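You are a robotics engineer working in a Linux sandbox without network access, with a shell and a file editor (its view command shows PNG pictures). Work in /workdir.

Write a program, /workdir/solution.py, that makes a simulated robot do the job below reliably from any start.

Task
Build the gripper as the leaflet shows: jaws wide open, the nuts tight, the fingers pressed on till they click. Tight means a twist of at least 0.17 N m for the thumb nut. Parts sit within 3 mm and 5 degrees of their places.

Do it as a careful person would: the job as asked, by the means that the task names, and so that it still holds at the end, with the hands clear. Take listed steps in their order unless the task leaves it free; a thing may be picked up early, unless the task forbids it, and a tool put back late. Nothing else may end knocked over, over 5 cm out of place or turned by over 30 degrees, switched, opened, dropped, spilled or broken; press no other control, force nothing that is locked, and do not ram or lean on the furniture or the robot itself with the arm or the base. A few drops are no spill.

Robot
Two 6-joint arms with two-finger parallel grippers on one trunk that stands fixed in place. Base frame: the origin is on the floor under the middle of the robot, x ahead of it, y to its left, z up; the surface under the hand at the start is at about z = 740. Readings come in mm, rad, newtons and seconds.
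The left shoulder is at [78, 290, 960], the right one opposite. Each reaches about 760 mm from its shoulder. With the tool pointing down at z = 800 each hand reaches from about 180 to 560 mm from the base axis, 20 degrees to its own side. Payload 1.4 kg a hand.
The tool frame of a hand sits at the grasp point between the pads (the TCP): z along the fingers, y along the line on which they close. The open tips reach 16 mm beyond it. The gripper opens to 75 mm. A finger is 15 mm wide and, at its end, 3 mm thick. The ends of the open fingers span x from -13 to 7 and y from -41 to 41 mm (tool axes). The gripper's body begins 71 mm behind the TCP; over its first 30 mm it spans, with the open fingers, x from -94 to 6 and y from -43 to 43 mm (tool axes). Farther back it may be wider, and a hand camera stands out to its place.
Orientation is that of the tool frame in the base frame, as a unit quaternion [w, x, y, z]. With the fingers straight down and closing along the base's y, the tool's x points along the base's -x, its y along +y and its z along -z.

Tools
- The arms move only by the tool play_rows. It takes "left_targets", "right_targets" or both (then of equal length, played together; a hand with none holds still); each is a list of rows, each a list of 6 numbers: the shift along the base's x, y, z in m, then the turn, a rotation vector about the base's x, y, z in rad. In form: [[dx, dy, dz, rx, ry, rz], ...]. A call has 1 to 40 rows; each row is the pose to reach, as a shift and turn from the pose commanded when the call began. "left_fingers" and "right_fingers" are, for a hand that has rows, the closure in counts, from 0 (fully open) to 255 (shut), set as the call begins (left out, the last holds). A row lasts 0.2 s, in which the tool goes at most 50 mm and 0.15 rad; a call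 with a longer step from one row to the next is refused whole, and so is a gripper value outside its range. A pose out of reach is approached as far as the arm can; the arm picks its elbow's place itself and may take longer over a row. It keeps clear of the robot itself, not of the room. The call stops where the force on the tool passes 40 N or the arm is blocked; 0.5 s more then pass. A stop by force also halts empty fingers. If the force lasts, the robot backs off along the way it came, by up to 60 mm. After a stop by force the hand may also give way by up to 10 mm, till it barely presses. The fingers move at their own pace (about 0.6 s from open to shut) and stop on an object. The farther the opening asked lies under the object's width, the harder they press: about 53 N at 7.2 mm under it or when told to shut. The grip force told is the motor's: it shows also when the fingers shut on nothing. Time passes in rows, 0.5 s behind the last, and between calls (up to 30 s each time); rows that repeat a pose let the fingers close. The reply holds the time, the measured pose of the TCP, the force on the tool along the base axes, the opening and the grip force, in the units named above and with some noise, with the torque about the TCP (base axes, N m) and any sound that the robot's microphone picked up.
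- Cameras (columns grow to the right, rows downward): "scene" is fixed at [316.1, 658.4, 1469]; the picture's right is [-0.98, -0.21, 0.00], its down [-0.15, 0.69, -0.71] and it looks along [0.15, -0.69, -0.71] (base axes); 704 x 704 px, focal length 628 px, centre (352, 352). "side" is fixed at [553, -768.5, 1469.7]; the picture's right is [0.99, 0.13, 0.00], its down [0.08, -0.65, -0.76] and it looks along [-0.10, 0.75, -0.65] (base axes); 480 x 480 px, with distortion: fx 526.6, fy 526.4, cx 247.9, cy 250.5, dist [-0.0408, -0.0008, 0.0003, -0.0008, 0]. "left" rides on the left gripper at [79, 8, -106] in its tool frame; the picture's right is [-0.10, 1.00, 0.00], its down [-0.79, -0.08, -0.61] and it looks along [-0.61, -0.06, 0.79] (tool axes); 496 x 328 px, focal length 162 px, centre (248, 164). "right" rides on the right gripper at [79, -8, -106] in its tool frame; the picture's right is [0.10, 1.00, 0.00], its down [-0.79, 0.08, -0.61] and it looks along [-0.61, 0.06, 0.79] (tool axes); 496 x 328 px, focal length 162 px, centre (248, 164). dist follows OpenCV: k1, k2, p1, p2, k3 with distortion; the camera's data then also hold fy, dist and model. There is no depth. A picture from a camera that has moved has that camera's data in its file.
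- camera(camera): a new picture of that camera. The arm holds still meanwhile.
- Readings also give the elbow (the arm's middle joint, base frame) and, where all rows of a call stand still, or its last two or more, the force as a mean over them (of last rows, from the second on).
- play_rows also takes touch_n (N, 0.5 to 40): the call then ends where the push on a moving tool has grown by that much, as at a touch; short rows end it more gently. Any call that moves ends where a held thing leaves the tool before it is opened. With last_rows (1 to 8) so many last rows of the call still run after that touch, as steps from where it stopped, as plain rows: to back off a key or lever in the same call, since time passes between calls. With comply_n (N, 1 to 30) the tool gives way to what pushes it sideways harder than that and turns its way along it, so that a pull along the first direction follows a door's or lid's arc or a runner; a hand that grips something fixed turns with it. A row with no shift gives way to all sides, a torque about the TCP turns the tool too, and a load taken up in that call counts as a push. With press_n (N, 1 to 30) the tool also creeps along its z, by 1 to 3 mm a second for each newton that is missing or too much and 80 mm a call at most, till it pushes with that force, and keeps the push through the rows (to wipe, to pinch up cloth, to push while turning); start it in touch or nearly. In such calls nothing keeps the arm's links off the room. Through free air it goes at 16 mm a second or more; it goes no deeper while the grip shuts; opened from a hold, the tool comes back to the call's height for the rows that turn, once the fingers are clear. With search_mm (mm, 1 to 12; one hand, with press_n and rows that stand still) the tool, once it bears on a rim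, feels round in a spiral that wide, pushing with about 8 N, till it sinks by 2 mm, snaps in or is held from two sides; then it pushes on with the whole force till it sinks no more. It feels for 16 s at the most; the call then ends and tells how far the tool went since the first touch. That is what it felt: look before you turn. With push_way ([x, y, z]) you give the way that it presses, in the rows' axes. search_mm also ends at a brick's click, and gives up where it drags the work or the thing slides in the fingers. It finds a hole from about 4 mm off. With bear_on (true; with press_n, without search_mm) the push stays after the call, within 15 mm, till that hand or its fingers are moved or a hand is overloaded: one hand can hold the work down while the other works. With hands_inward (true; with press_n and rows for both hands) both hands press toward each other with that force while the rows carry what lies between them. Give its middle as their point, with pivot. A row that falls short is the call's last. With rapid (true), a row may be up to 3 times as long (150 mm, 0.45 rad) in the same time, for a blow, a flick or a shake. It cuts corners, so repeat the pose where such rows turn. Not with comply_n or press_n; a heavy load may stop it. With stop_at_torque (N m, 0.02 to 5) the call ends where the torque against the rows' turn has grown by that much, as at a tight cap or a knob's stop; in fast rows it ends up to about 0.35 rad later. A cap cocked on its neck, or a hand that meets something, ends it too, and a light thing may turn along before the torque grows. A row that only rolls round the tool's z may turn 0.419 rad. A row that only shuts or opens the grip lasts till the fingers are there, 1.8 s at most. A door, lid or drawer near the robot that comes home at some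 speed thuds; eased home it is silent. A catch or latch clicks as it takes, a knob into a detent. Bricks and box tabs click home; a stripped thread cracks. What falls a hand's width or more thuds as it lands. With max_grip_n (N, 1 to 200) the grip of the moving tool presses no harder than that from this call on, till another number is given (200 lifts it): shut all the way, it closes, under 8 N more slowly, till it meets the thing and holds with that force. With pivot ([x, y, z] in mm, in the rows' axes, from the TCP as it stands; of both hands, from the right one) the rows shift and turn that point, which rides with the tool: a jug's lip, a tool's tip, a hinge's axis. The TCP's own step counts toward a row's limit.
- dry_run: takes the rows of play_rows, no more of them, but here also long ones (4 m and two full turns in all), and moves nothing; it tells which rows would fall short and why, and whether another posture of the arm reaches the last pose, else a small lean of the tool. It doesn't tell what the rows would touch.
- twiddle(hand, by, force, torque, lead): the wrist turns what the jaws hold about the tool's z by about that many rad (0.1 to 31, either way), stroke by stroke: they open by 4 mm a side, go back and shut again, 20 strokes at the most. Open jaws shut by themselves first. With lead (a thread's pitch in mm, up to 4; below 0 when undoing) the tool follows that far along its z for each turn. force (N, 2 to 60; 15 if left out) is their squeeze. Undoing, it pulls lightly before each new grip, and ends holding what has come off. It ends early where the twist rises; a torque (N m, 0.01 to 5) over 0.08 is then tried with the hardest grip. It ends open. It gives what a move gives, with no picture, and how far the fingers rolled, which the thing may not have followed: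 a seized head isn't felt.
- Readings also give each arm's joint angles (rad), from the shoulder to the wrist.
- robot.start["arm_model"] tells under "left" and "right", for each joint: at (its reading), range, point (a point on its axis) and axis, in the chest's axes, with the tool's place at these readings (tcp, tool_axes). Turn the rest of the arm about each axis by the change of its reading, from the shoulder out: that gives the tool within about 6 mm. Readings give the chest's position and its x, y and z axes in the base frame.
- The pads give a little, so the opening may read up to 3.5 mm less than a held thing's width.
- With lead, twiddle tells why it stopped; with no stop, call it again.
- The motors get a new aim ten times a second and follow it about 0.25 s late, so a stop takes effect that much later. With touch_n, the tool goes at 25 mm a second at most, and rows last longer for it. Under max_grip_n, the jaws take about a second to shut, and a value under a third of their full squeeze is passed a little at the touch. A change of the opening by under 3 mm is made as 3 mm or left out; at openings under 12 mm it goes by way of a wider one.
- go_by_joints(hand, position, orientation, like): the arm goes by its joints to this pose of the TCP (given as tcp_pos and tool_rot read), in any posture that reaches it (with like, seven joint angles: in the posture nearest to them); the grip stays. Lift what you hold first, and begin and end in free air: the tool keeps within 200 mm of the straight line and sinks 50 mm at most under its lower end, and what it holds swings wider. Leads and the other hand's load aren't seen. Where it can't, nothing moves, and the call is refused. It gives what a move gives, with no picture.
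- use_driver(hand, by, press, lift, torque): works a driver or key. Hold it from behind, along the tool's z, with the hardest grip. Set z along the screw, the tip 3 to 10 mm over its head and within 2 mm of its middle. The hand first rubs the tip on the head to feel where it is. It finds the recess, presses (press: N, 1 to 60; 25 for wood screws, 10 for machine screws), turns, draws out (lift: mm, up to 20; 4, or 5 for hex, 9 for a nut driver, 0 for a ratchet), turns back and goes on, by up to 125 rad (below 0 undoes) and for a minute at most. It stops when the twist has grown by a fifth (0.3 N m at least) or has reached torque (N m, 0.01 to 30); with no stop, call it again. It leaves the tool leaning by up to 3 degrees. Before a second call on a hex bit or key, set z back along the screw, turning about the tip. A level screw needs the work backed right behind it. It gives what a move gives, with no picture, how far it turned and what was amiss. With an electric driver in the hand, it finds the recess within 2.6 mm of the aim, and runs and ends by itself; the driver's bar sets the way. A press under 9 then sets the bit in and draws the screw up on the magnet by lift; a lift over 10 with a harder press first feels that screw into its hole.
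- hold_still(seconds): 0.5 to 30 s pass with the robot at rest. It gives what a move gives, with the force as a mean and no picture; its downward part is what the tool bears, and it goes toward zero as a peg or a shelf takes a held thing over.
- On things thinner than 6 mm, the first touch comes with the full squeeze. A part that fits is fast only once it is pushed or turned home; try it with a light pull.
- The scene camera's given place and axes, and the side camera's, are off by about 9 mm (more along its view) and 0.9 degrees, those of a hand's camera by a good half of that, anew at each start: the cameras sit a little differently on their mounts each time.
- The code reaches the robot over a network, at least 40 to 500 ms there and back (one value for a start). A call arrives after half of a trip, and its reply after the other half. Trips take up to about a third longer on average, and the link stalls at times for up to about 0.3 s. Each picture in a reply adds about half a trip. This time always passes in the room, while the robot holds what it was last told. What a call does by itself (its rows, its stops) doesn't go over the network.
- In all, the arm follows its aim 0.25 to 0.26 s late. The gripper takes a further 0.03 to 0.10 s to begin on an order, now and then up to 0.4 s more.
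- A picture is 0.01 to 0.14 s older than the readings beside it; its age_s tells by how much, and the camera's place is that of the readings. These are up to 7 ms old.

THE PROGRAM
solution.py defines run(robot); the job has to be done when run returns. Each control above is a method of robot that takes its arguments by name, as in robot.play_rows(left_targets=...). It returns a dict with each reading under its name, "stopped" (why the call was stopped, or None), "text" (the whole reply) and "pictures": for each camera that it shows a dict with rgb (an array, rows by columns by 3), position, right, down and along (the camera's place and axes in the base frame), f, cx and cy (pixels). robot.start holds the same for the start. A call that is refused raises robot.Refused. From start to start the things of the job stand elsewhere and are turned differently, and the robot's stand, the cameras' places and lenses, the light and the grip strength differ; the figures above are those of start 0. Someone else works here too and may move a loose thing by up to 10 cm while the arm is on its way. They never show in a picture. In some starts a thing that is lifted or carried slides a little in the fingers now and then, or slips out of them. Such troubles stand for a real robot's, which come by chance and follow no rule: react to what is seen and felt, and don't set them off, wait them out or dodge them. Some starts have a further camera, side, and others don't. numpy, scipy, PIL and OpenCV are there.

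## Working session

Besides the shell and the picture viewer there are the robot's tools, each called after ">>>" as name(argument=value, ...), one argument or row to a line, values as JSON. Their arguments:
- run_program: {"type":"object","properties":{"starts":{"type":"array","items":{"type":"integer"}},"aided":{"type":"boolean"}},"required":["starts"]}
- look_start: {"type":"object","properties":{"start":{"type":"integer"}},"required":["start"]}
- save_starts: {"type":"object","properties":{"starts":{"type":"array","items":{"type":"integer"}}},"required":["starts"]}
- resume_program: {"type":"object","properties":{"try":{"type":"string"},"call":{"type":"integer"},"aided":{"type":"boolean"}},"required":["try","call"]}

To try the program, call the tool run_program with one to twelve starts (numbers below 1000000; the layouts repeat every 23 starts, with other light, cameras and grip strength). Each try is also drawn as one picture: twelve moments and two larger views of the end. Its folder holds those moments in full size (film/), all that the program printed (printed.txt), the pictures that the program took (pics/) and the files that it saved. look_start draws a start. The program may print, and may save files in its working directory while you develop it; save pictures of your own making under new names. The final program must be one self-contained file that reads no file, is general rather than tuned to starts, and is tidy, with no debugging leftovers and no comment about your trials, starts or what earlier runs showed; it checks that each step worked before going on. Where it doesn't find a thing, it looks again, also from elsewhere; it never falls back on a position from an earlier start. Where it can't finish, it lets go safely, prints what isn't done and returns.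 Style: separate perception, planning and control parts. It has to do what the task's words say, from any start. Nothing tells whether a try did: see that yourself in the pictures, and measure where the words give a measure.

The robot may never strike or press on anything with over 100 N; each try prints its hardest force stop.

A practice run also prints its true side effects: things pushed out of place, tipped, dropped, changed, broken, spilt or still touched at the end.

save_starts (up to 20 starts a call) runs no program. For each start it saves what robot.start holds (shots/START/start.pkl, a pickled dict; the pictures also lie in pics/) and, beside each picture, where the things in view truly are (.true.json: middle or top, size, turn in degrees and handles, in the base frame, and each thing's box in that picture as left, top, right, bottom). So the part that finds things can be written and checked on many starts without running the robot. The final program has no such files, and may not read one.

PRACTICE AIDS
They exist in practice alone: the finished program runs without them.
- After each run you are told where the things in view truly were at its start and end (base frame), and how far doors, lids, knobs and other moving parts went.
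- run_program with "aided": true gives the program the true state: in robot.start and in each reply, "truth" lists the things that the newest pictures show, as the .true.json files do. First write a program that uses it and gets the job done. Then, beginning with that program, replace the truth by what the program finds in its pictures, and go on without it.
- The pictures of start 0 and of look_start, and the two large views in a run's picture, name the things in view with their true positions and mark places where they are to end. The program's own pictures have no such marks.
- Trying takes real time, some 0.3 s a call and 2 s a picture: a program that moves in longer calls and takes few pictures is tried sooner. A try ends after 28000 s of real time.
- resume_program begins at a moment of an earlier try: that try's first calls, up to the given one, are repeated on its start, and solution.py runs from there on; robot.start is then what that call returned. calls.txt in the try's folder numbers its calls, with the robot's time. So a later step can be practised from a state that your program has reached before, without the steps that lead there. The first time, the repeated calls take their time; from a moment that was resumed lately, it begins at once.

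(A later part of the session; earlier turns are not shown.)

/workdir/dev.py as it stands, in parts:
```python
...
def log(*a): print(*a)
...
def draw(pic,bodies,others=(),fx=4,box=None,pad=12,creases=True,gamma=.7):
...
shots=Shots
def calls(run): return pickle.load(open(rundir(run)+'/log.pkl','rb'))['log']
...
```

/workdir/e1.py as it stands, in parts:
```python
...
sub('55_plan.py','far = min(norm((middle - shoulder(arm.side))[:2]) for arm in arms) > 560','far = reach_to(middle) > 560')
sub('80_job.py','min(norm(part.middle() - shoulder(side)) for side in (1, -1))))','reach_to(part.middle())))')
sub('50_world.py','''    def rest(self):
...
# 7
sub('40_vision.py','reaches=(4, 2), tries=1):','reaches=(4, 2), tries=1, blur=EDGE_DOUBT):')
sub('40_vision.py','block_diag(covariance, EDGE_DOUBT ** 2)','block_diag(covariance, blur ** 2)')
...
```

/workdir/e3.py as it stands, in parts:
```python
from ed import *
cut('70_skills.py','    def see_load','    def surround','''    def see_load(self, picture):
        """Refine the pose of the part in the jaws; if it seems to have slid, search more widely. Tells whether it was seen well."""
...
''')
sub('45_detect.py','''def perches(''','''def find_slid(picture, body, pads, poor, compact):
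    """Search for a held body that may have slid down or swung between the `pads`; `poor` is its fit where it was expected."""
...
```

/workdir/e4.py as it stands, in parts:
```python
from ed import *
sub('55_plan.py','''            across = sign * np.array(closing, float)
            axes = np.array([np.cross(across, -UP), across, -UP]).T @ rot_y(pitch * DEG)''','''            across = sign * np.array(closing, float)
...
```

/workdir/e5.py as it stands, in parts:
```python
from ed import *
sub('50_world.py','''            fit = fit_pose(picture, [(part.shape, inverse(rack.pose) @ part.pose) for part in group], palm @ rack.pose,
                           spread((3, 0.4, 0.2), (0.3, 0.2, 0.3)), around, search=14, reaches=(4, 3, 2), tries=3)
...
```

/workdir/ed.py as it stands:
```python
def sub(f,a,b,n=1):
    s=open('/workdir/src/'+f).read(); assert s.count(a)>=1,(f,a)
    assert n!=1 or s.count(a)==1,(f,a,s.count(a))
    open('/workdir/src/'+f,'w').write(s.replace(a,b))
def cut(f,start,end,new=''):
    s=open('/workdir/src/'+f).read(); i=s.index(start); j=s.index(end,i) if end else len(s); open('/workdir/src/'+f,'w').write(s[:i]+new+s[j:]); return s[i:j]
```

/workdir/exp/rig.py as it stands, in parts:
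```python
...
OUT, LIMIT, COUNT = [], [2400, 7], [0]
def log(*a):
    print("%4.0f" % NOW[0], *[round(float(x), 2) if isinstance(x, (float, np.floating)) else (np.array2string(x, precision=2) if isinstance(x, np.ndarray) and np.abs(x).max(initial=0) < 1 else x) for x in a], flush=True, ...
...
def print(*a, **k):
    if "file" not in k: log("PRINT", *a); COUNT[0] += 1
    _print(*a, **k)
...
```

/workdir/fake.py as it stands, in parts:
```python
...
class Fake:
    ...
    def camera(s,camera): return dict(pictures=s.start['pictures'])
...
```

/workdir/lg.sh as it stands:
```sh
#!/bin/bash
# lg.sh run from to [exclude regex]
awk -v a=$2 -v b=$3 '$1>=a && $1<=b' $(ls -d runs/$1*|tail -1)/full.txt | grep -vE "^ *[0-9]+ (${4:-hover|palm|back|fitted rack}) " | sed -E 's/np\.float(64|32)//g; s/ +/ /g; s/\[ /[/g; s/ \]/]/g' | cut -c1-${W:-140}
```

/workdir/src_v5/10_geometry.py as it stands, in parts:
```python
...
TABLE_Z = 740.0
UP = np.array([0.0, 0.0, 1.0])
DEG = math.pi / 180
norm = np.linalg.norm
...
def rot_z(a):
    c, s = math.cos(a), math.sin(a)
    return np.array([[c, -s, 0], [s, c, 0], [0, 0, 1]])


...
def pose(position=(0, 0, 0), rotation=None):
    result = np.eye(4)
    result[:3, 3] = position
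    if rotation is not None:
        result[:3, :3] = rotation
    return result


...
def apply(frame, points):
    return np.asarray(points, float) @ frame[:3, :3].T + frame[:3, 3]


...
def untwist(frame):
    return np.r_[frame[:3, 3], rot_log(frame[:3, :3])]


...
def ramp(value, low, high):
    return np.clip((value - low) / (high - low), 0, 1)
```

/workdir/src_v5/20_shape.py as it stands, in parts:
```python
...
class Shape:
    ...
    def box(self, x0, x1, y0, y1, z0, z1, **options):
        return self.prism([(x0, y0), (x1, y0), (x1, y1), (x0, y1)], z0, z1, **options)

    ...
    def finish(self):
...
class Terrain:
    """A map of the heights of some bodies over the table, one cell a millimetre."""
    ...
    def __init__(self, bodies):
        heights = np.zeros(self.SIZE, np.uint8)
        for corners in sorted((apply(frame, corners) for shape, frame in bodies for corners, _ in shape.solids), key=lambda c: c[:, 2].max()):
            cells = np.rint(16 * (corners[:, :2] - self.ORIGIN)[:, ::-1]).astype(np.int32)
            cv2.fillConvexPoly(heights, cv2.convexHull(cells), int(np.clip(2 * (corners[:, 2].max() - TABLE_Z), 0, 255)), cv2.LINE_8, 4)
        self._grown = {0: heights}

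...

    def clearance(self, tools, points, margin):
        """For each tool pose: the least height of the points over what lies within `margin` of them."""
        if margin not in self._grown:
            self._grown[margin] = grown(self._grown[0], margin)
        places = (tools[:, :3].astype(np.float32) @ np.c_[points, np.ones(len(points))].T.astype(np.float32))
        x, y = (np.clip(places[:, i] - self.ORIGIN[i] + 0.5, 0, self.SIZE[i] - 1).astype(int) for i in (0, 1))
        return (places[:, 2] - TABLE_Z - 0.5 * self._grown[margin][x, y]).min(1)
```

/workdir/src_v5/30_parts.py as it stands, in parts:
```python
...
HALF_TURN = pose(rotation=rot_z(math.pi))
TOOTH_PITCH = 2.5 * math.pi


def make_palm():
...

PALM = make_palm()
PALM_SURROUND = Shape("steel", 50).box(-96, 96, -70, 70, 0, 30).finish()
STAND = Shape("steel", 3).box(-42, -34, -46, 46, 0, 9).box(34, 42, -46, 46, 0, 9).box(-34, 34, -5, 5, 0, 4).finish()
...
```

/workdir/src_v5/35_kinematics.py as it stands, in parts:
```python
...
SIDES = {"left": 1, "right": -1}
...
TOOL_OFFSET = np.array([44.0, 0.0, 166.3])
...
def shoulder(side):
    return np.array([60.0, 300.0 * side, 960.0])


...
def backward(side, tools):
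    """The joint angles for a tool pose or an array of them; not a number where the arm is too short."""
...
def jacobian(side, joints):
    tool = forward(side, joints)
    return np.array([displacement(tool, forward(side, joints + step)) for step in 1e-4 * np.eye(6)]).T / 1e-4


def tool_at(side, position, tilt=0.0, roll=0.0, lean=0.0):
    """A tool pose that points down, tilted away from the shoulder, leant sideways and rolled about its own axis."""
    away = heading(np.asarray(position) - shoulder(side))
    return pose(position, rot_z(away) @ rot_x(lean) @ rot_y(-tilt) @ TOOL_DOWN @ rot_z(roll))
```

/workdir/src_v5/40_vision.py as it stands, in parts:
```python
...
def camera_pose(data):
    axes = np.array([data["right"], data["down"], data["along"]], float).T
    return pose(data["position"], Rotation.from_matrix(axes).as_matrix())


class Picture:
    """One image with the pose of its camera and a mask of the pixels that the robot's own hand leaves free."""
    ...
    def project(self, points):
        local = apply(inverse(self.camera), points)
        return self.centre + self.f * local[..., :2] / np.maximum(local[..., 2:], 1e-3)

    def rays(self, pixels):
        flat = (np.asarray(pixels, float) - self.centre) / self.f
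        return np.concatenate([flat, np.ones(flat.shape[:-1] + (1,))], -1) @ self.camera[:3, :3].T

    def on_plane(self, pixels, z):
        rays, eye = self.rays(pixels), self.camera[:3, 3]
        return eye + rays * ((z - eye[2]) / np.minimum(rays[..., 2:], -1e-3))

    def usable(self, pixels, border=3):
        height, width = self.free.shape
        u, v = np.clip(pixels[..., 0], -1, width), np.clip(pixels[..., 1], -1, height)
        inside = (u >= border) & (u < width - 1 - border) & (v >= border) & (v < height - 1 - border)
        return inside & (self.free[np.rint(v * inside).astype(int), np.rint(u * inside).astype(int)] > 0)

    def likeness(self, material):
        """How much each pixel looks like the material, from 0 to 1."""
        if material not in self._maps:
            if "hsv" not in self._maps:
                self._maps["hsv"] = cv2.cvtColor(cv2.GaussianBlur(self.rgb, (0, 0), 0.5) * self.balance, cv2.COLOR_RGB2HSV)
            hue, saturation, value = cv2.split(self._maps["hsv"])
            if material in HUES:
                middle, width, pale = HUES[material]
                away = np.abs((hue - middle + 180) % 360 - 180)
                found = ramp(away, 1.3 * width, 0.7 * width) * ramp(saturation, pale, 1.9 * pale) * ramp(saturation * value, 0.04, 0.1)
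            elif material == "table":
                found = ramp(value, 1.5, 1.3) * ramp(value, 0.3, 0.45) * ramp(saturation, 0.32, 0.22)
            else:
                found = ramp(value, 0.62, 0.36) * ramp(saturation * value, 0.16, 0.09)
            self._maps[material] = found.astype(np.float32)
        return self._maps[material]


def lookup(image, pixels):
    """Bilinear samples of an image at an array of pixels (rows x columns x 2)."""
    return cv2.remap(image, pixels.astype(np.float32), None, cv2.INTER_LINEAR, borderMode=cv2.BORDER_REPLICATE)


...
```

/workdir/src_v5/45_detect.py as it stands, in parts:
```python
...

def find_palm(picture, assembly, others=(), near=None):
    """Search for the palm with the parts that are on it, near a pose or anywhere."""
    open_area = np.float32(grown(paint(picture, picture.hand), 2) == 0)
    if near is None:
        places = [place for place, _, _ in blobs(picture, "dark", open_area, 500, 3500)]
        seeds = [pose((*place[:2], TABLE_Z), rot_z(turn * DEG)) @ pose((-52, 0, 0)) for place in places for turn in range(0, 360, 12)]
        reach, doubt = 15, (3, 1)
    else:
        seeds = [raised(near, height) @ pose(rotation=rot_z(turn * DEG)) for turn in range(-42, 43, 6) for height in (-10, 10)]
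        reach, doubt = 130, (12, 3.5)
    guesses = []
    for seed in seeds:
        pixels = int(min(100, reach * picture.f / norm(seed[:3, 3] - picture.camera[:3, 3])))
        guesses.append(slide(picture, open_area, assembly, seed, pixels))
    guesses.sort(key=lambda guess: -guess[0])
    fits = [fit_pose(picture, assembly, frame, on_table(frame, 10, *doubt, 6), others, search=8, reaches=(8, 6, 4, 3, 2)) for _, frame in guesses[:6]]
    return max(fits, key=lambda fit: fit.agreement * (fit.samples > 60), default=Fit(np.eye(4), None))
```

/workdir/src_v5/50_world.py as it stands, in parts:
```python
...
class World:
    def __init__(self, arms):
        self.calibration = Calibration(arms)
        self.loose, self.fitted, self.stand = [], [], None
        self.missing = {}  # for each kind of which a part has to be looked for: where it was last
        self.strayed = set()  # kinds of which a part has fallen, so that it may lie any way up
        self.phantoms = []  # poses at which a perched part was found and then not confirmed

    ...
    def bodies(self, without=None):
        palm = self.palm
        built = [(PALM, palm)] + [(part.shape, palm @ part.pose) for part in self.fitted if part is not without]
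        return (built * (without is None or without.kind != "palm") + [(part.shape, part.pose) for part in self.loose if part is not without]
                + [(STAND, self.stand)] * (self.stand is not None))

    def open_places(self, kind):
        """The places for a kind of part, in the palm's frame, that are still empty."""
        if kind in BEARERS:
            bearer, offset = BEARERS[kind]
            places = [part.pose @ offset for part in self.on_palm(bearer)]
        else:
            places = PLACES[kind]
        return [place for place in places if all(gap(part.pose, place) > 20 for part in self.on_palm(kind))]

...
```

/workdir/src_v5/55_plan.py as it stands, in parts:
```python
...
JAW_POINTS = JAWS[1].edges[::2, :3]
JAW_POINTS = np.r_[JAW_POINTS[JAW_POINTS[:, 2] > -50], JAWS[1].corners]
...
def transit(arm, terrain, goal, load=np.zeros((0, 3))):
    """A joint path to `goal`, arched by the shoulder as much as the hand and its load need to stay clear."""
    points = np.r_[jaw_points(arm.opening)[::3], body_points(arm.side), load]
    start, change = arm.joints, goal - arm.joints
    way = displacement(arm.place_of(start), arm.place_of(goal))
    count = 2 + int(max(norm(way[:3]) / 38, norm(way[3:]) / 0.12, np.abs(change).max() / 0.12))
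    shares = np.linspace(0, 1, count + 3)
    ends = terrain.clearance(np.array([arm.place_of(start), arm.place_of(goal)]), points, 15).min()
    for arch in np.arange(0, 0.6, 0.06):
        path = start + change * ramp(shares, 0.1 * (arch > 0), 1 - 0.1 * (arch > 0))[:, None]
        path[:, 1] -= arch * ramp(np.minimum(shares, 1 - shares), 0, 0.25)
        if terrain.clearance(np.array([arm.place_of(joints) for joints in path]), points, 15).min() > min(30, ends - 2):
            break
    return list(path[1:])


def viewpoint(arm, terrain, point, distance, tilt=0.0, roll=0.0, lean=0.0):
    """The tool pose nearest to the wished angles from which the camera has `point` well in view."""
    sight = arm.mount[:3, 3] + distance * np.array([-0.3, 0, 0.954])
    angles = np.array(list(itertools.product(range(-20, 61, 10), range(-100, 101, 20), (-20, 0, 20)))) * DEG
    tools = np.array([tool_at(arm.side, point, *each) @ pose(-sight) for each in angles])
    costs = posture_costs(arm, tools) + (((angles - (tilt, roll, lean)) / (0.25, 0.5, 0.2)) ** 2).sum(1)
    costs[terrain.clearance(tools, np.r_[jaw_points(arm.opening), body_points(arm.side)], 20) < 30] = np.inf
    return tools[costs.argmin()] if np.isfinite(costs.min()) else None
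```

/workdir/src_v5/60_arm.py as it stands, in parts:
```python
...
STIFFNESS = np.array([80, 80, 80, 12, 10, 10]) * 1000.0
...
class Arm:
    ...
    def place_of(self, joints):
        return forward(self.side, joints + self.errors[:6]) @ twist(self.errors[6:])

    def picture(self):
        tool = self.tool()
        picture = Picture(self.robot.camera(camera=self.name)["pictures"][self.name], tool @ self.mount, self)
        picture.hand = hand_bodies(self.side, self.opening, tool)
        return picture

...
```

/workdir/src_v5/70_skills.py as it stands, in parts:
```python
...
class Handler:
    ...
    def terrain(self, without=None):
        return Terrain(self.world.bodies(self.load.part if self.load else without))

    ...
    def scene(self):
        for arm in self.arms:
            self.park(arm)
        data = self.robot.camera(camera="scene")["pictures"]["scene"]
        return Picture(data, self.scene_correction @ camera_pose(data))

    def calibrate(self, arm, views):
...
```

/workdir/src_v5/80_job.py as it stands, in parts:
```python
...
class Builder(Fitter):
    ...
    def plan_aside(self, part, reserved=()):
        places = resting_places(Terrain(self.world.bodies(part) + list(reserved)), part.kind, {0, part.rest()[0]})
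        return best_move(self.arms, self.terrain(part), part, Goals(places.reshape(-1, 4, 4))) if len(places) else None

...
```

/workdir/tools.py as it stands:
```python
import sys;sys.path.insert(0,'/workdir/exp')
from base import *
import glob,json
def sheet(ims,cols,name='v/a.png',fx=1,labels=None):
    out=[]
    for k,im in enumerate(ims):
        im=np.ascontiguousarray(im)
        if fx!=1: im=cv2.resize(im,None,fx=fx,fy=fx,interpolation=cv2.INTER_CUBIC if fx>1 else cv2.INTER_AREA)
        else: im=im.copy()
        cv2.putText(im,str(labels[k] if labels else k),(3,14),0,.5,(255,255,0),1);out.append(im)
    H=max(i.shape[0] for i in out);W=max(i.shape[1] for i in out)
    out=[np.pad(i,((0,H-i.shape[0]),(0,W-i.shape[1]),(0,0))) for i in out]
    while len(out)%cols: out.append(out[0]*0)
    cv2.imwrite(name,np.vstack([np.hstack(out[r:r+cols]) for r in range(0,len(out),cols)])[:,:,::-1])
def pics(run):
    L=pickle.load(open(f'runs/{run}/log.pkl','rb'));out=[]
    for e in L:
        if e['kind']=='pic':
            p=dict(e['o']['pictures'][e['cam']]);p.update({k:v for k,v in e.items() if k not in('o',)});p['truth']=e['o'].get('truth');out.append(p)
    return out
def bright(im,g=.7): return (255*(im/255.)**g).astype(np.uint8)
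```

View /workdir/v/a.png

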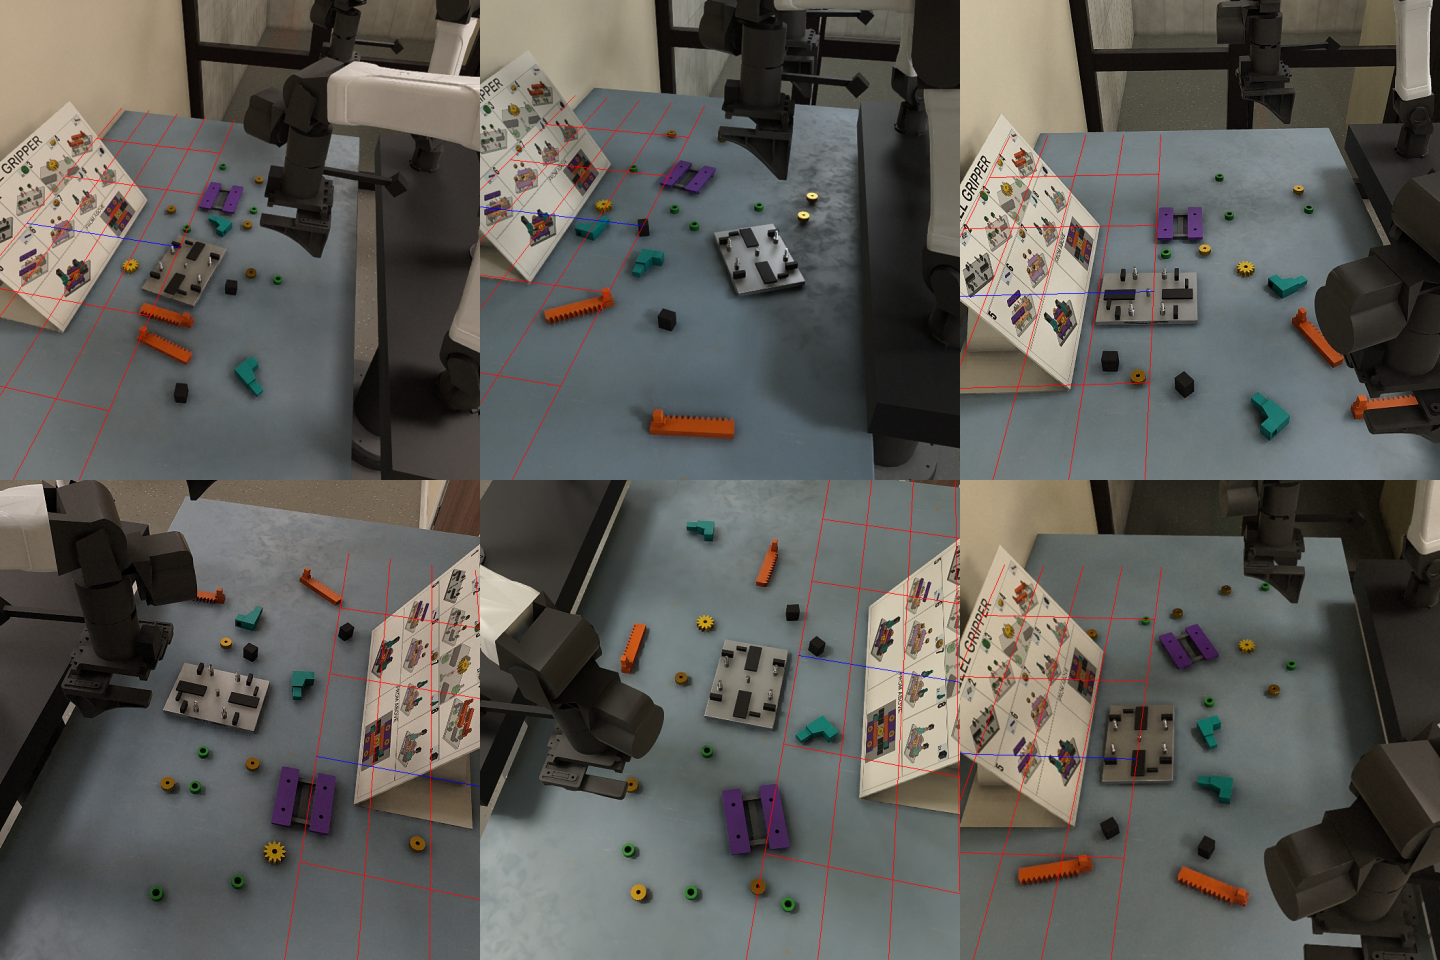

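```bash
cd /workdir; grep -hE " call [0-9]+ " runs/02[12]_start*/full.txt | sed -E 's/.*call [0-9]+ //; s/[0-9]+/N/g' | sort | uniq -c | sort -rn | head -12 | cut -c1-170; grep -E "leant" runs/02[12]_start*/full.txt | cut -c1-140 | head; cat > t62.py <<'E'
from dev import *
k=704/480
for i,far,near,top in ((19,(145,165),(114,346),(43,65)),(9,(141,226),(110,389),(42,114)),(0,(146,200),(64,332),(70,101))):
    d=pickle.load(open(f'shots/{i}/start.pkl','rb'))['pictures']['scene'];p=Picture(d,camera_pose(d))
    a,b=p.on_plane(np.array([far,near])*k,740);u=(a-b)/norm(a-b);r=p.rays(np.array(top)*k);e=p.camera[:3,3]
    t=e+r*((a-e)@u)/(r@u);print(a,b,norm(a-b),t-a)
    print([ (p.rgb[int(v*k),int(u*k)]*p.balance).round(2) for u,v in (np.array(near)*.7+np.array(far)*.3+(-5,0),np.array(near)*.7+np.array(far)*.3+(5,0))])
E
python3 t62.py
```

```text
     40 play_rows {'heard': 'snap'}
      2 play_rows {'heard': 'thud, thud'}
      1 play_rows {'the right forearm leant on something, up to N N': ''}
      1 play_rows {'the left forearm leant on something, up to N N': ''}
runs/022_start88/full.txt: 417 call 181 play_rows {'the left forearm leant on something, up to 6 N': ''}
runs/022_start88/full.txt: 523 call 216 play_rows {'the right forearm leant on something, up to 8 N': ''}
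[ 703.016 -308.458  740.   ] [692.299 144.027 740.   ] 452.61216291939365 [159.976   3.789 249.659]
[array([1.73, 1.58, 1.48], dtype=float32), array([0.72, 0.77, 0.8 ], dtype=float32)]
[ 716.715 -200.738  740.   ] [720.13  207.327 740.   ] 408.0787246880118 [148.973  -1.247 255.153]
[array([1.61, 1.52, 1.41], dtype=float32), array([0.76, 0.83, 0.88], dtype=float32)]
[ 740.11 -147.17  740.  ] [753.312 271.256 740.   ] 418.6348369990148 [140.898  -4.445 263.268]
[array([1.72, 1.62, 1.5 ], dtype=float32), array([0.8 , 0.87, 0.93], dtype=float32)]
```

```bash
cd /workdir; cat > e6.py <<'E'
from ed import *
sub('30_parts.py','''PALM = make_palm()
''','''def make_leaflet():
    """The board leans back from its lower edge, which runs along y."""
    shape = Shape("steel", 500)
    for x in range(0, 150, 10):
        shape.box(x, 260, -LEAFLET_WIDTH / 2, LEAFLET_WIDTH / 2, 0, 1.75 * x + 10)
    return shape.finish()


PALM, LEAFLET = make_palm(), make_leaflet()
''')
sub('30_parts.py','''TOOTH_PITCH = 2.5 * math.pi
''','''TOOTH_PITCH = 2.5 * math.pi
LEAFLET_WIDTH = 420.0
''')
sub('20_shape.py','heights = np.zeros(self.SIZE, np.uint8)','heights = np.zeros(self.SIZE, np.uint16)')
sub('20_shape.py','int(np.clip(2 * (corners[:, 2].max() - TABLE_Z), 0, 255))','int(max(2 * (corners[:, 2].max() - TABLE_Z), 0))')
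sub('20_shape.py','''    def clearance(self, tools, points, margin):
        """For each tool pose: the least height of the points over what lies within `margin` of them."""''','''    def clearance(self, tools, points, margin):
        """For each tool pose: the least height of the points over what lies within `margin` of them."""''')
sub('40_vision.py','''            elif material == "table":''','''            elif material == "paper":
                found = ramp(value, 1.05, 1.35) * ramp(np.abs((hue + 150) % 360 - 180), 90, 60)
            elif material == "table":''')
sub('45_detect.py','''def find_palm(''','''def find_leaflet(picture):
    """The pose of the middle of the leaflet's lower edge, which has paper just behind it and none before it; None if there is no such edge."""
    cell, best = 3, (0.25, None)
    grid = np.stack(np.meshgrid(np.arange(450, 950, cell), np.arange(-750, 750, cell), [0], indexing="ij"), -1)[:, :, 0]
    for turn in np.arange(-24, 25, 1.5) * DEG:
        places = apply(pose(TABLE_Z * UP, rot_z(turn)), grid)
        pixels = picture.project(places)
        paper = lookup(picture.likeness("paper"), pixels) * picture.usable(pixels)
        score = cv2.blur(paper[3:] - paper[:-3], (int(LEAFLET_WIDTH / cell), 3), borderType=cv2.BORDER_CONSTANT)
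        row, column = np.unravel_index(score.argmax(), score.shape)
        if score[row, column] > best[0]:
            best = score[row, column], pose(places[row + 1, column], rot_z(turn))
    log("leaflet", best[0], None if best[1] is None else untwist(best[1]) * (1, 1, 1, 57, 57, 57))
    return best[1]


def find_palm(''')
sub('50_world.py','self.loose, self.fitted, self.stand = [], [], None','self.loose, self.fitted, self.stand, self.leaflet = [], [], None, None')
sub('50_world.py','''    def open_places(self''','''    def terrain(self, without=None, reserved=()):
        return Terrain(self.bodies(without) + list(reserved) + [(LEAFLET, self.leaflet)] * (self.leaflet is not None))

    def open_places(self''')
sub('70_skills.py','return Terrain(self.world.bodies(self.load.part if self.load else without))','return self.world.terrain(self.load.part if self.load else without)')
sub('70_skills.py','''        return Picture(data, self.scene_correction @ camera_pose(data))
''','''        picture = Picture(data, self.scene_correction @ camera_pose(data))
        leaflet = find_leaflet(picture)
        if leaflet is not None:
            self.world.leaflet = leaflet
        return picture
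''')
sub('80_job.py','Terrain(self.world.bodies(part) + list(reserved))','self.world.terrain(part, reserved)')
cut('55_plan.py','''    ends = terrain.clearance(np.array([arm.place_of(start)''','def viewpoint','''    ends = np.array([arm.place_of(start), arm.place_of(goal)])
    at_ends, best = terrain.clearance(ends, points, 15), (-np.inf, None)
    for arch in np.arange(0, 0.8, 0.06):
        path = start + change * ramp(shares, 0.1 * (arch > 0), 1 - 0.1 * (arch > 0))[:, None]
        path[:, 1] -= arch * ramp(np.minimum(shares, 1 - shares), 0, 0.25)
        tools = np.array([arm.place_of(joints) for joints in path])
        # Near an end the hand may be as close to things as it is there.
        away = norm(tools[:, None, :2, 3] - ends[:, :2, 3], axis=2)
        spare = (terrain.clearance(tools, points, 15) - np.minimum(30, (at_ends - 2 + np.maximum(away - 40, 0)).min(1))).min()
        if spare > best[0] + 3 or spare > 0:
            best = spare, path
        if spare > 0:
            break
    log("arch", arch, best[0], at_ends) if best[0] <= 0 else None
    return list(best[1][1:])


''')
E
python3 e6.py; cat > t61.py <<'E'
from dev import *
import dev,time
out=[];dev.log=lambda *a: out.append(a)
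ims=[]
for i in range(40):
    s=pickle.load(open(f'shots/{i}/start.pkl','rb'));d=s['pictures']['scene'];p=Picture(d,camera_pose(d));im=d['rgb'].copy()
    L=find_leaflet(p);print(i,'%.2f'%out[-1][1],None if L is None else out[-1][2][[0,1,5]].round().astype(int),end='; ')
    if L is not None:
        a=p.project(apply(L,[(0,-210,0),(0,210,0),(148,210,257),(148,-210,257)]));cv2.polylines(im,[a.astype(np.int32)],True,(255,0,0),3)
    ims.append(cv2.resize(im,(176,176),interpolation=cv2.INTER_AREA))
cv2.imwrite('v/a.png',np.vstack([np.hstack(ims[i:i+8]) for i in range(0,40,8)])[:,:,::-1])
t=time.time();T=Terrain([(LEAFLET,L)]);print(time.time()-t);[T.clearance(np.eye(4)[None],JAW_POINTS,m) for m in(1,4,10,15,20)];print(time.time()-t)
E
python3 t61.py
```

```text
0 0.92 [745  60  -3]; 1 0.70 [749 308 -19]; 2 0.86 [706 100   1]; 3 0.84 [748 -25   1]; 4 0.87 [933 519   0]; 5 0.90 [720 -57   0]; 6 0.82 [695 -39   4]; 7 0.74 [ 705 -104    3]; 8 0.55 [ 693 -138    0]; 9 0.76 [720  -6   0]; 10 0.74 [739 128  -1]; 11 0.79 [737  74  -1]; 12 0.90 [672 138   0]; 13 0.81 [681 165   0]; 14 0.98 [737  50  -1]; 15 0.90 [728 -50   1]; 16 0.86 [732 144   0]; 17 0.73 [730  88   1]; 18 0.84 [744  36   0]; 19 0.76 [695 -69   1]; 20 0.88 [750 -78   0]; 21 0.72 [747 -78   0]; 22 0.90 [741 -16  -1]; 23 0.85 [749  75  -3]; 24 0.67 [739  32  -1]; 25 0.85 [722 148   1]; 26 0.81 [711 -15   0]; 27 0.85 [729 144   0]; 28 0.78 [735 -39   0]; 29 0.79 [718 -67   4]; 30 0.88 [726 303 -18]; 31 0.76 [ 738 -109   -1]; 32 0.84 [756  27   0]; 33 0.73 [732 122  -1]; 34 0.77 [723  39   0]; 35 0.86 [678 147   0]; 36 0.83 [698 165  -1]; 37 0.77 [718  17  -1]; 38 0.84 [732 -54   0]; 39 0.89 [717 106   1]; 0.001222848892211914
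0.10448122024536133
```

View /workdir/v/a.png

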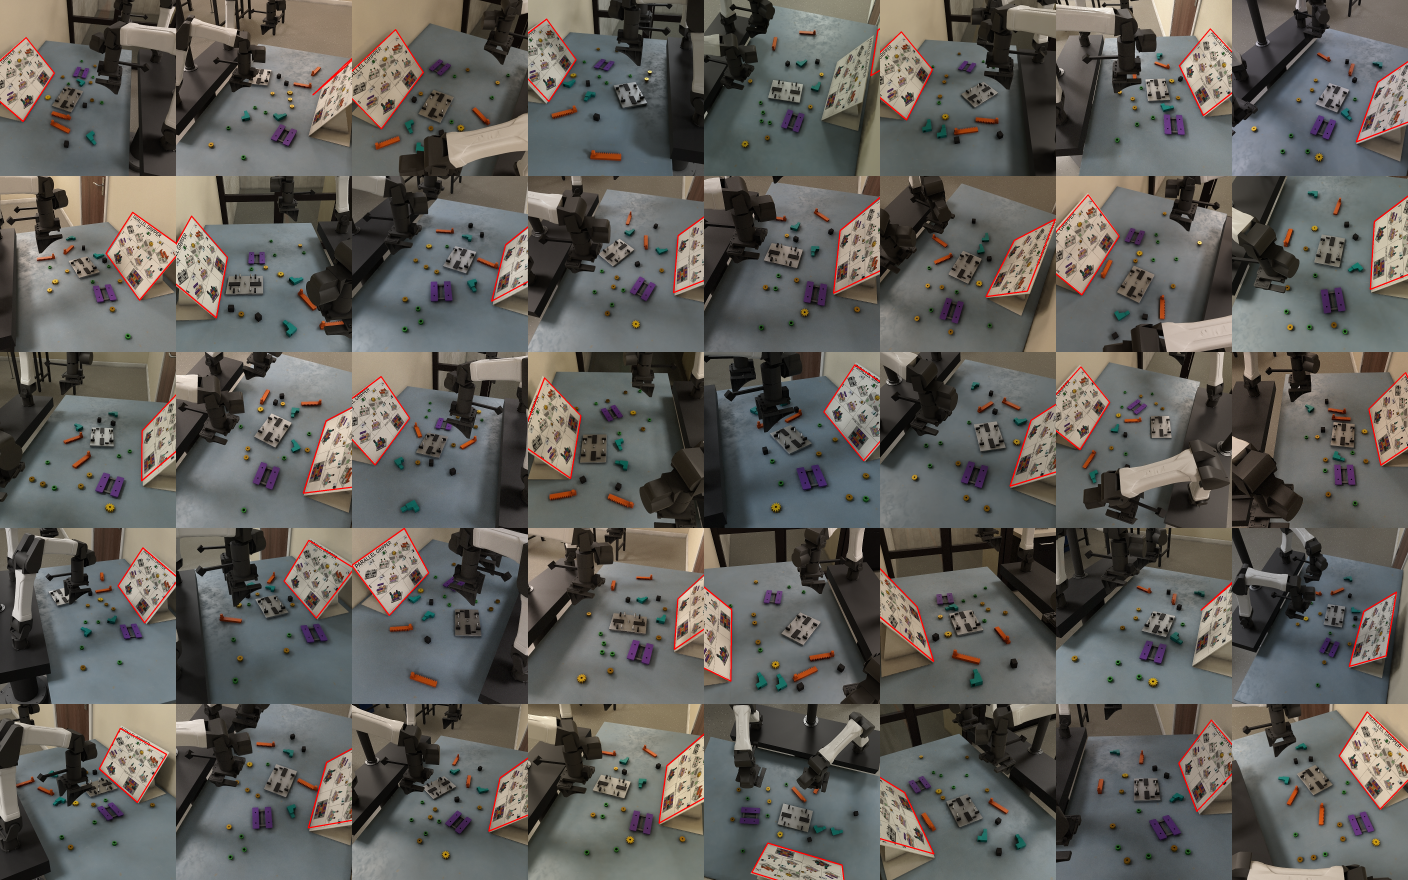

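```bash
cd /workdir; python3 - <<'E'
from ed import *
sub('45_detect.py','np.arange(450, 950, cell), np.arange(-750, 750, cell)','np.arange(550, 860, cell), np.arange(-600, 600, cell)')
sub('45_detect.py','np.arange(-24, 25, 1.5)','np.arange(-8, 9)')
sub('55_plan.py','    log("arch", arch, best[0], at_ends) if best[0] <= 0 else None\n','    log(*("arch", arch, best[0], at_ends) * int(best[0] <= 0 or arch > 0.2))\n')
E
sed -i 's/^def log(\*a):/def log(*a):\n    if not a: return/' exp/rig.py; python3 t61.py | tr ';' '\n' | grep -E "^ ?(1|4|30|8|24) "; grep -E "PRINT" runs/022_start85/full.txt | cut -c1-90 | head -5; T=$(grep "stopped in row 13" runs/022_start85/full.txt | head -1 | awk '{print $1}'); ./lg.sh 022_start85 $((T-45)) $((T+60)) 'palm|back|rack|--' | head -60
```

```text
 1 0.69 [718  19   1]
 4 0.82 [715 150   0]
 8 0.55 [ 694 -138    0]
 24 0.71 [740  26  -1]
 30 0.75 [681 -88   4]
 300 PRINT Trouble with the wheel: the hand did not get where it was sent
1537 PRINT Trouble with the finger: stopped in row 13 (left hand): the force on the tool p
1562 PRINT Trouble with the finger: the finger slipped out
1752 PRINT Trouble with the pad: the jaws did not shut on the pad as they should
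1767 PRINT Trouble with the pad: the jaws did not shut on the pad as they should
1494 stroke 31.04 [3.2 3.7 -2.] [2.6 -1.1 4.5] [-0.1 0.08 0.01] 23.2
1505 STOP 553 play_rows stopped in row 9 (left hand): the torque grew by the amount asked; the commanded pose is now the measured one
1505 stroke 30.7 [-1.8 -0.9 -0.8] [1.6 0.2 1.4] [-0.04 0.01 -0.16] 22.7
1513 twists [0.2 0.28 0.39] [-3.5 -0.4 -4.4] [-2.4 0.5 2.8]
1518 pic 93 verify
1518 fitted nut 0.93 91 1.0 0.97 [0.25 -0.2 -0.38 0.2 0.68 0.]
1518 == finger left 12.43 tilt [40, 50] 16 [371.2 263.3 750.] [440. 305. 740.]
1527 hover [-2.7 -0.5 -2.5 -0.1 0.9 0.3]
1527 pic 94 part
1527 part finger 0.98 173 0.95 [-1.4 7.4 -2.4 0.2 0. 0.2]
1531 landed [-4.2 -2.1 -1.5] [2.5 -4.1 0.5] [-10.4 1.8 19.]
1534 landed [-2.3 0.2 -2.] [2.8 -1.1 0.3] [-8.1 1.5 15.2]
1537 STOP 569 play_rows stopped in row 13 (left hand): the force on the tool passed its limit at 40 N (the readings are from after the
1537 TROUBLE 
1537 PRINT Trouble with the finger: stopped in row 13 (left hand): the force on the tool passed its limit at 40 N (the readings are from aft
1541 == finger left 15.42 tilt [50, 40] 42 [369.8 270.7 750.] [395. 170. 740.]
1548 hover [-2.8 -0. -1.4 -0. 0.7 0.2]
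1548 pic 95 part
1548 part finger 0.94 157 0.97 [0.6 -0.8 -2. 0.1 -0. 0.2]
1552 landed [-6. -1.4 -0.6] [2.9 -4.5 -0.7] [-15. 3.6 20.8]
1555 landed [-3.6 0. -1.4] [3. -1.9 -0.8] [-13.6 2.7 20.1]
1559 landed [-0.7 -1.2 -1.9] [1.5 -1.3 0.9] [-13.8 1.9 19.1]
1560 closed 41.3 42
1562 STOP 581 play_rows stopped in row 1 (left hand): the held thing left the tool; the commanded pose is now the measured one
1562 TROUBLE 
1562 PRINT Trouble with the finger: the finger slipped out
1571 found finger 1 [421.1 293.8 750.] 0
1571 pic 96 look
1571 inventory {'wheel': 0, 'pinion': 0, 'rack': 0, 'keeper': 0, 'nut': 0, 'finger': 2, 'pad': 2} 0
1571 == finger left 17.52 tilt [0, 0] 16 [396.4 275.9 750.] [493.4 24.6 750.]
1579 hover [1.5 -0.3 -0.8 -0.3 -0.2 -0.2]
1579 pic 97 part
1579 part finger 0.99 179 0.76 [0.5 1.1 -1.1 -0. 0.2 0.2]
1582 landed [2. 0.4 0.3] [-1.8 -0.9 -0.3] [0.1 -0.4 1.7]
1584 closed 15.0 16
1593 hover [-1.3 0.3 -2.6 -0.1 0.3 -0.1]
1593 load 0.95 137 0.52 [-0.27 -0.03 0.12 -0.05 0.52 -0.02]
1593 pic 98 load
1596 put [1.2 -0.1 0.8 -0.5 -0.3 0.] [-1.3 1.7 1.8]
```

```bash
cd /workdir; ./lg.sh 022_start85 1738 1790 'palm|back|rack|--' | head -32; ./lg.sh 022_start85 290 312 'palm|back|rack|--' | head; python3 - <<'E'
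from dev import *
C=calls('022_start85')
for c in C:
    if c['n'] in (567,568,578,579): o=c['o'];print(c['n'],o['left_joint angles'],o['left_tcp_pos'],o['left_elbow'],o['left_ft_torque'])
S=shots('022_start85');ims=[]
idx=[94,95]+[i for i,s in enumerate(S.S) if s['time']>1738][:2]
for i in idx: s=S[i];ims.append(draw(s['pic'],s['B'],fx=1.6,box=(0,0,495,327),creases=False))
cv2.imwrite('v/a.png',np.vstack([np.hstack(ims[:2]),np.hstack(ims[2:])])[:,:,::-1]);print(idx)
E
```

```text
1742 pic 109 verify
1742 fitted finger 0.99 242 1.0 1.0 [-0. -0.4 1.6 0.8 -0.3 -0.7]
1742 == pad left 0.06 tilt [0, 0] 20 [457.5 391.9 740.] [332.3 56.7 810.2]
1748 hover [2.1 -0.1 0.6 0.1 -0.4 -0.1]
1748 pic 110 part
1748 part pad 0.69 129 0.0 [0.7 2.6 -0. 0. -0. -0.2]
1751 landed [2. 1.2 -2.6] [-0.6 1.6 0.] [-0.3 -0.1 5.7]
1752 closed 22.3 20
1752 TROUBLE 
1752 PRINT Trouble with the pad: the jaws did not shut on the pad as they should
1757 == pad left 0.18 tilt [0, 0] 24 [458.2 394.5 740.] [332.3 56.7 810.2]
1762 hover [1.5 0.3 0.2 0.3 -0.1 0.1]
1762 pic 111 part
1762 part pad 0.73 126 0.0 [1.6 1.6 0.1 0. 0. -0.6]
1766 landed [0.2 -0.6 -2.9] [2. -0.1 -0.] [0.6 0.5 4.4]
1767 closed 18.2 24
1767 TROUBLE 
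1767 PRINT Trouble with the pad: the jaws did not shut on the pad as they should
1771 == pad left 0.66 tilt [5, 5] 24 [459.9 396.1 740.] [332.3 56.7 810.2]
1780 hover [0.5 1.3 0.5 -0.3 -0.2 0.1]
1780 pic 112 part
1780 part pad 0.67 126 0.0 [-5.1 7.1 0.6 0.1 0.3 -0.9]
1783 landed [-1.2 -0.3 -2.8] [0.62 -0.88 0.04] [-1. -0.8 5.4]
1785 closed 18.2 24
1785 TROUBLE 
1785 PRINT Trouble with the pad: the jaws did not shut on the pad as they should
1789 == pad left 6.06 tilt [0, 0] 20 [454.8 403.2 740.] [332.3 56.7 810.2]
 291 pic 35 verify
 291 fitted wheel 1.0 84 0.76 0.91 [0.07 -0.17 -0.01 -0.66 -0.22 -0.]
 291 == wheel left 5.98 tilt [40, 40] 20 [704.7 179.9 740.] [395. -175. 740.]
 300 hover [-7.8 1.8 -25.2 0.3 2.4 -0.1]
 300 TROUBLE 
 300 PRINT Trouble with the wheel: the hand did not get where it was sent
 304 == wheel left 6.89 tilt [45, 45] 20 [704.7 179.9 740.] [395. -175. 740.]
 311 hover [0.1 -1. 3.8 0. -0.2 -0.1]
 311 pic 36 part
 311 part wheel 0.9 79 1.0 [-1. 1.5 0.4 0.1 -0. 0.]
567 [-0.201, 0.279, 0.0, 2.779, -0.487, 1.122, -0.637] [334.4, 306.2, 757.5] [151.0, 317.9, 1214.1] [0.21, -0.03, 0.13]
568 [-0.213, 0.283, 0.0, 2.77, -0.475, 1.115, -0.646] [335.6, 309.1, 757.5] [151.1, 320.1, 1214.0] [0.21, -0.01, 0.13]
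578 [-0.127, 0.424, 0.0, 2.803, -0.845, 1.063, -0.487] [362.6, 275.4, 758.1] [187.8, 316.1, 1201.0] [0.4, -0.1, 0.37]
579 [-0.129, 0.452, 0.0, 2.791, -0.895, 1.072, -0.49] [372.1, 278.6, 758.8] [194.0, 317.1, 1197.0] [0.03, 0.02, 0.01]
[94, 95, 109, 110]
```

View /workdir/v/a.png

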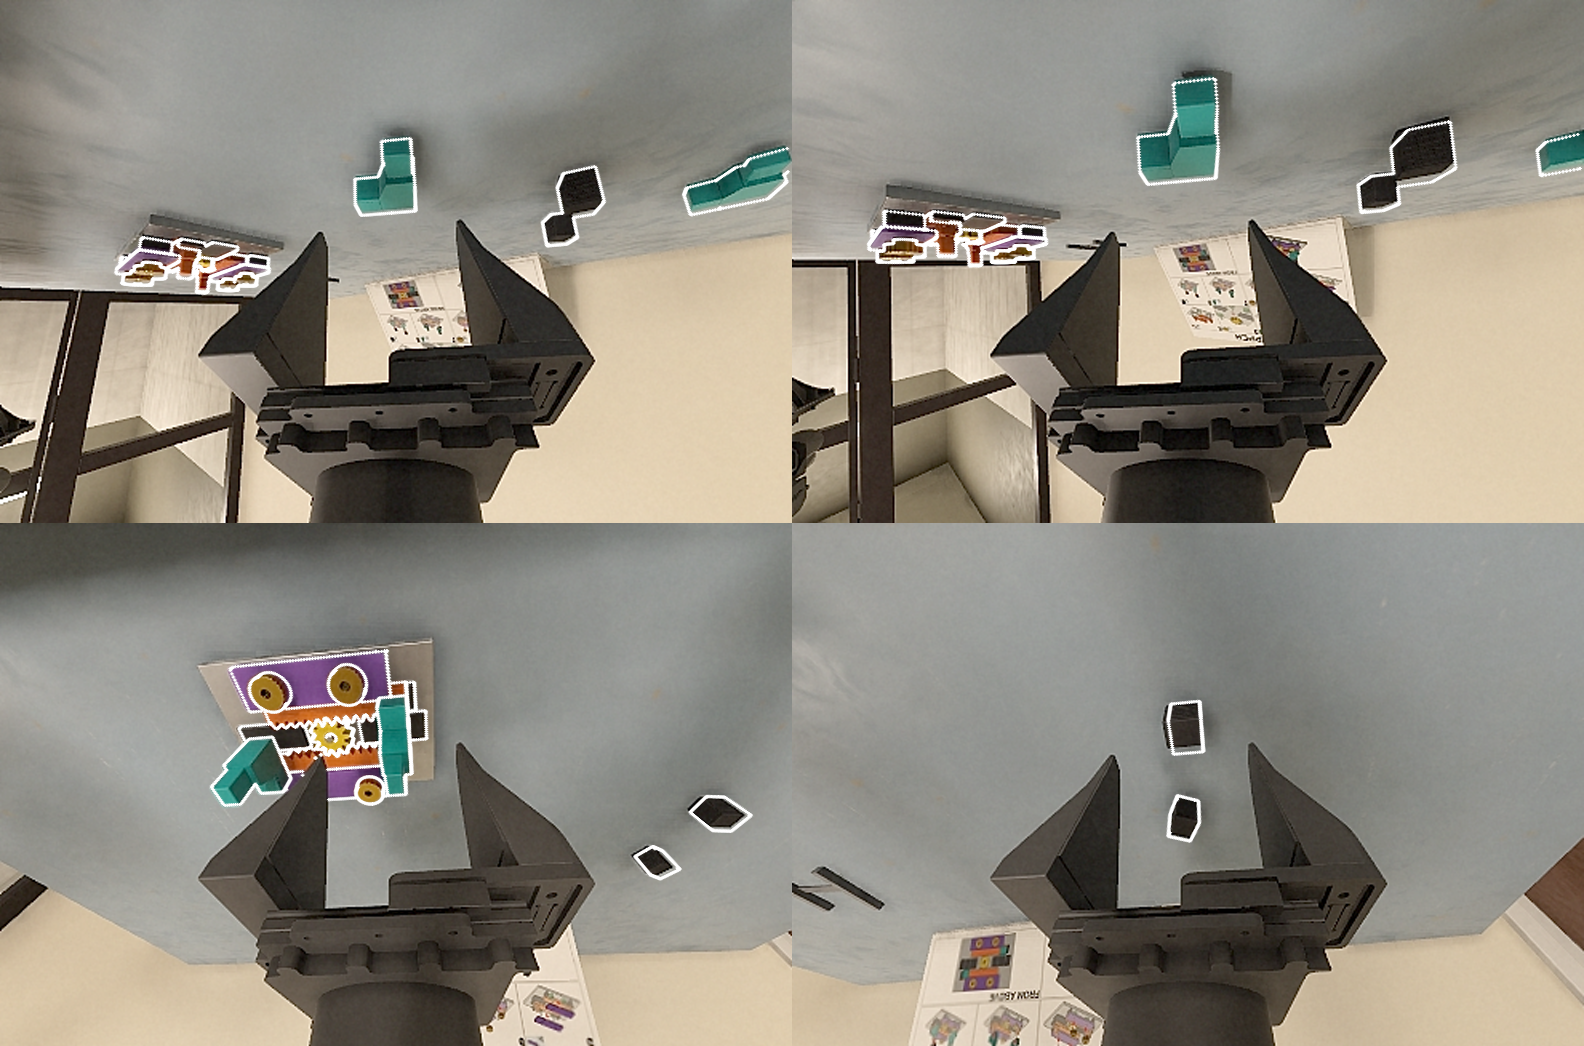

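```bash
cd /workdir; python3 - <<'E'
from dev import *
def K(side,j):
    J=jacobian(side,j)[:3];return np.linalg.inv(J@np.diag(1/STIFFNESS)@J.T)
for r,t in ((300,0),(400,0),(480,0),(300,25),(300,45),(340,45),(380,45),(420,45),(500,45),(600,45),(700,45),(400,25),(300,-30),(400,-20)):
    T=tool_at(1,(60+r,300,755),t*DEG);j=backward(1,T)
    if np.isnan(j).any(): continue
    k=K(1,j);Ji=np.linalg.inv(jacobian(1,j))
    print(r,t,'elbow %.2f'%j[2],k[:,2].round(2),'over %.1f'%(0.02*norm(apply(T,-TOOL_OFFSET)-shoulder(1))),'mrad/mm',(Ji[:,2]*1000).round(1))
# forces at table landings vs elbow
R=[]
for d in glob.glob('runs/02[12]_start*'):
    C=calls('/workdir/'+d)
    for a,b in zip(C,C[1:]):
        for n in SIDES:
            if b['kw'].get(n+'_fingers')==255 and len(b['kw'][n+'_targets'])==3 and a['o'][n+'_tcp_pos'][2]<775:
                o=a['o'];R.append((o[n+'_joint angles'][3],norm(o[n+'_ft_force'])))
R=np.array(R)
for lo in np.arange(.4,3,.3):
    m=(R[:,0]>lo)&(R[:,0]<=lo+.3)
    if m.any(): print('%.1f'%lo,m.sum(),np.percentile(R[m,1],[10,50,90,100]).round(1))
E
```

```text
300 0 elbow 2.02 [-0.05 -0.    0.76] over 6.9 mrad/mm [ 0.  -2.8 -0.5  3.3  0.  -0. ]
400 0 elbow 1.44 [-0.06 -0.    0.45] over 8.9 mrad/mm [ 0.  -2.1 -0.6  2.6  0.  -0. ]
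480 0 elbow 0.65 [-0.05 -0.    0.32] over 10.5 mrad/mm [ 0.  -1.3 -1.3  2.6  0.  -0. ]
300 25 elbow 2.50 [-0.67 -0.    1.72] over 5.4 mrad/mm [ 0.  -4.2 -0.6  4.8  0.  -0. ]
300 45 elbow 2.83 [-1.48 -0.    2.34] over 4.4 mrad/mm [ 0.  -7.1  0.1  7.   0.  -0. ]
340 45 elbow 2.67 [-1.3  -0.    1.93] over 5.2 mrad/mm [ 0.  -5.6  0.1  5.5  0.  -0. ]
380 45 elbow 2.50 [-1.11 -0.    1.54] over 6.0 mrad/mm [ 0.  -4.6  0.1  4.5  0.  -0. ]
420 45 elbow 2.32 [-0.93 -0.    1.22] over 6.8 mrad/mm [ 0.  -3.9  0.1  3.8  0.  -0. ]
500 45 elbow 1.94 [-0.68 -0.    0.79] over 8.3 mrad/mm [ 0.  -3.   0.1  2.9  0.  -0. ]
600 45 elbow 1.33 [-0.48 -0.    0.48] over 10.3 mrad/mm [ 0.  -2.3  0.1  2.2  0.  -0. ]
400 25 elbow 2.05 [-0.38 -0.    0.82] over 7.4 mrad/mm [ 0.  -2.9 -0.5  3.4  0.  -0. ]
300 -30 elbow 1.35 [ 0.12 -0.    0.38] over 8.6 mrad/mm [ 0.  -2.4  0.3  2.1 -0.  -0. ]
400 -20 elbow 0.68 [ 0.05 -0.    0.32] over 10.0 mrad/mm [ 0.  -1.9 -0.2  2.1  0.  -0. ]
0.4 45 [1.5 5.2 8.5 9.3]
0.7 141 [ 1.1  4.9  6.9 10.9]
1.0 68 [1.1 5.3 7.5 9.9]
1.3 118 [1.1 5.5 7.4 8.2]
1.6 207 [ 1.5  7.1  8.5 12.6]
1.9 45 [ 1.1  7.9 10.  14.6]
2.2 20 [ 1.6  9.2 11.2 12. ]
2.5 1 [13. 13. 13. 13.]
2.8 2 [10.1 16.1 22.1 23.6]
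```

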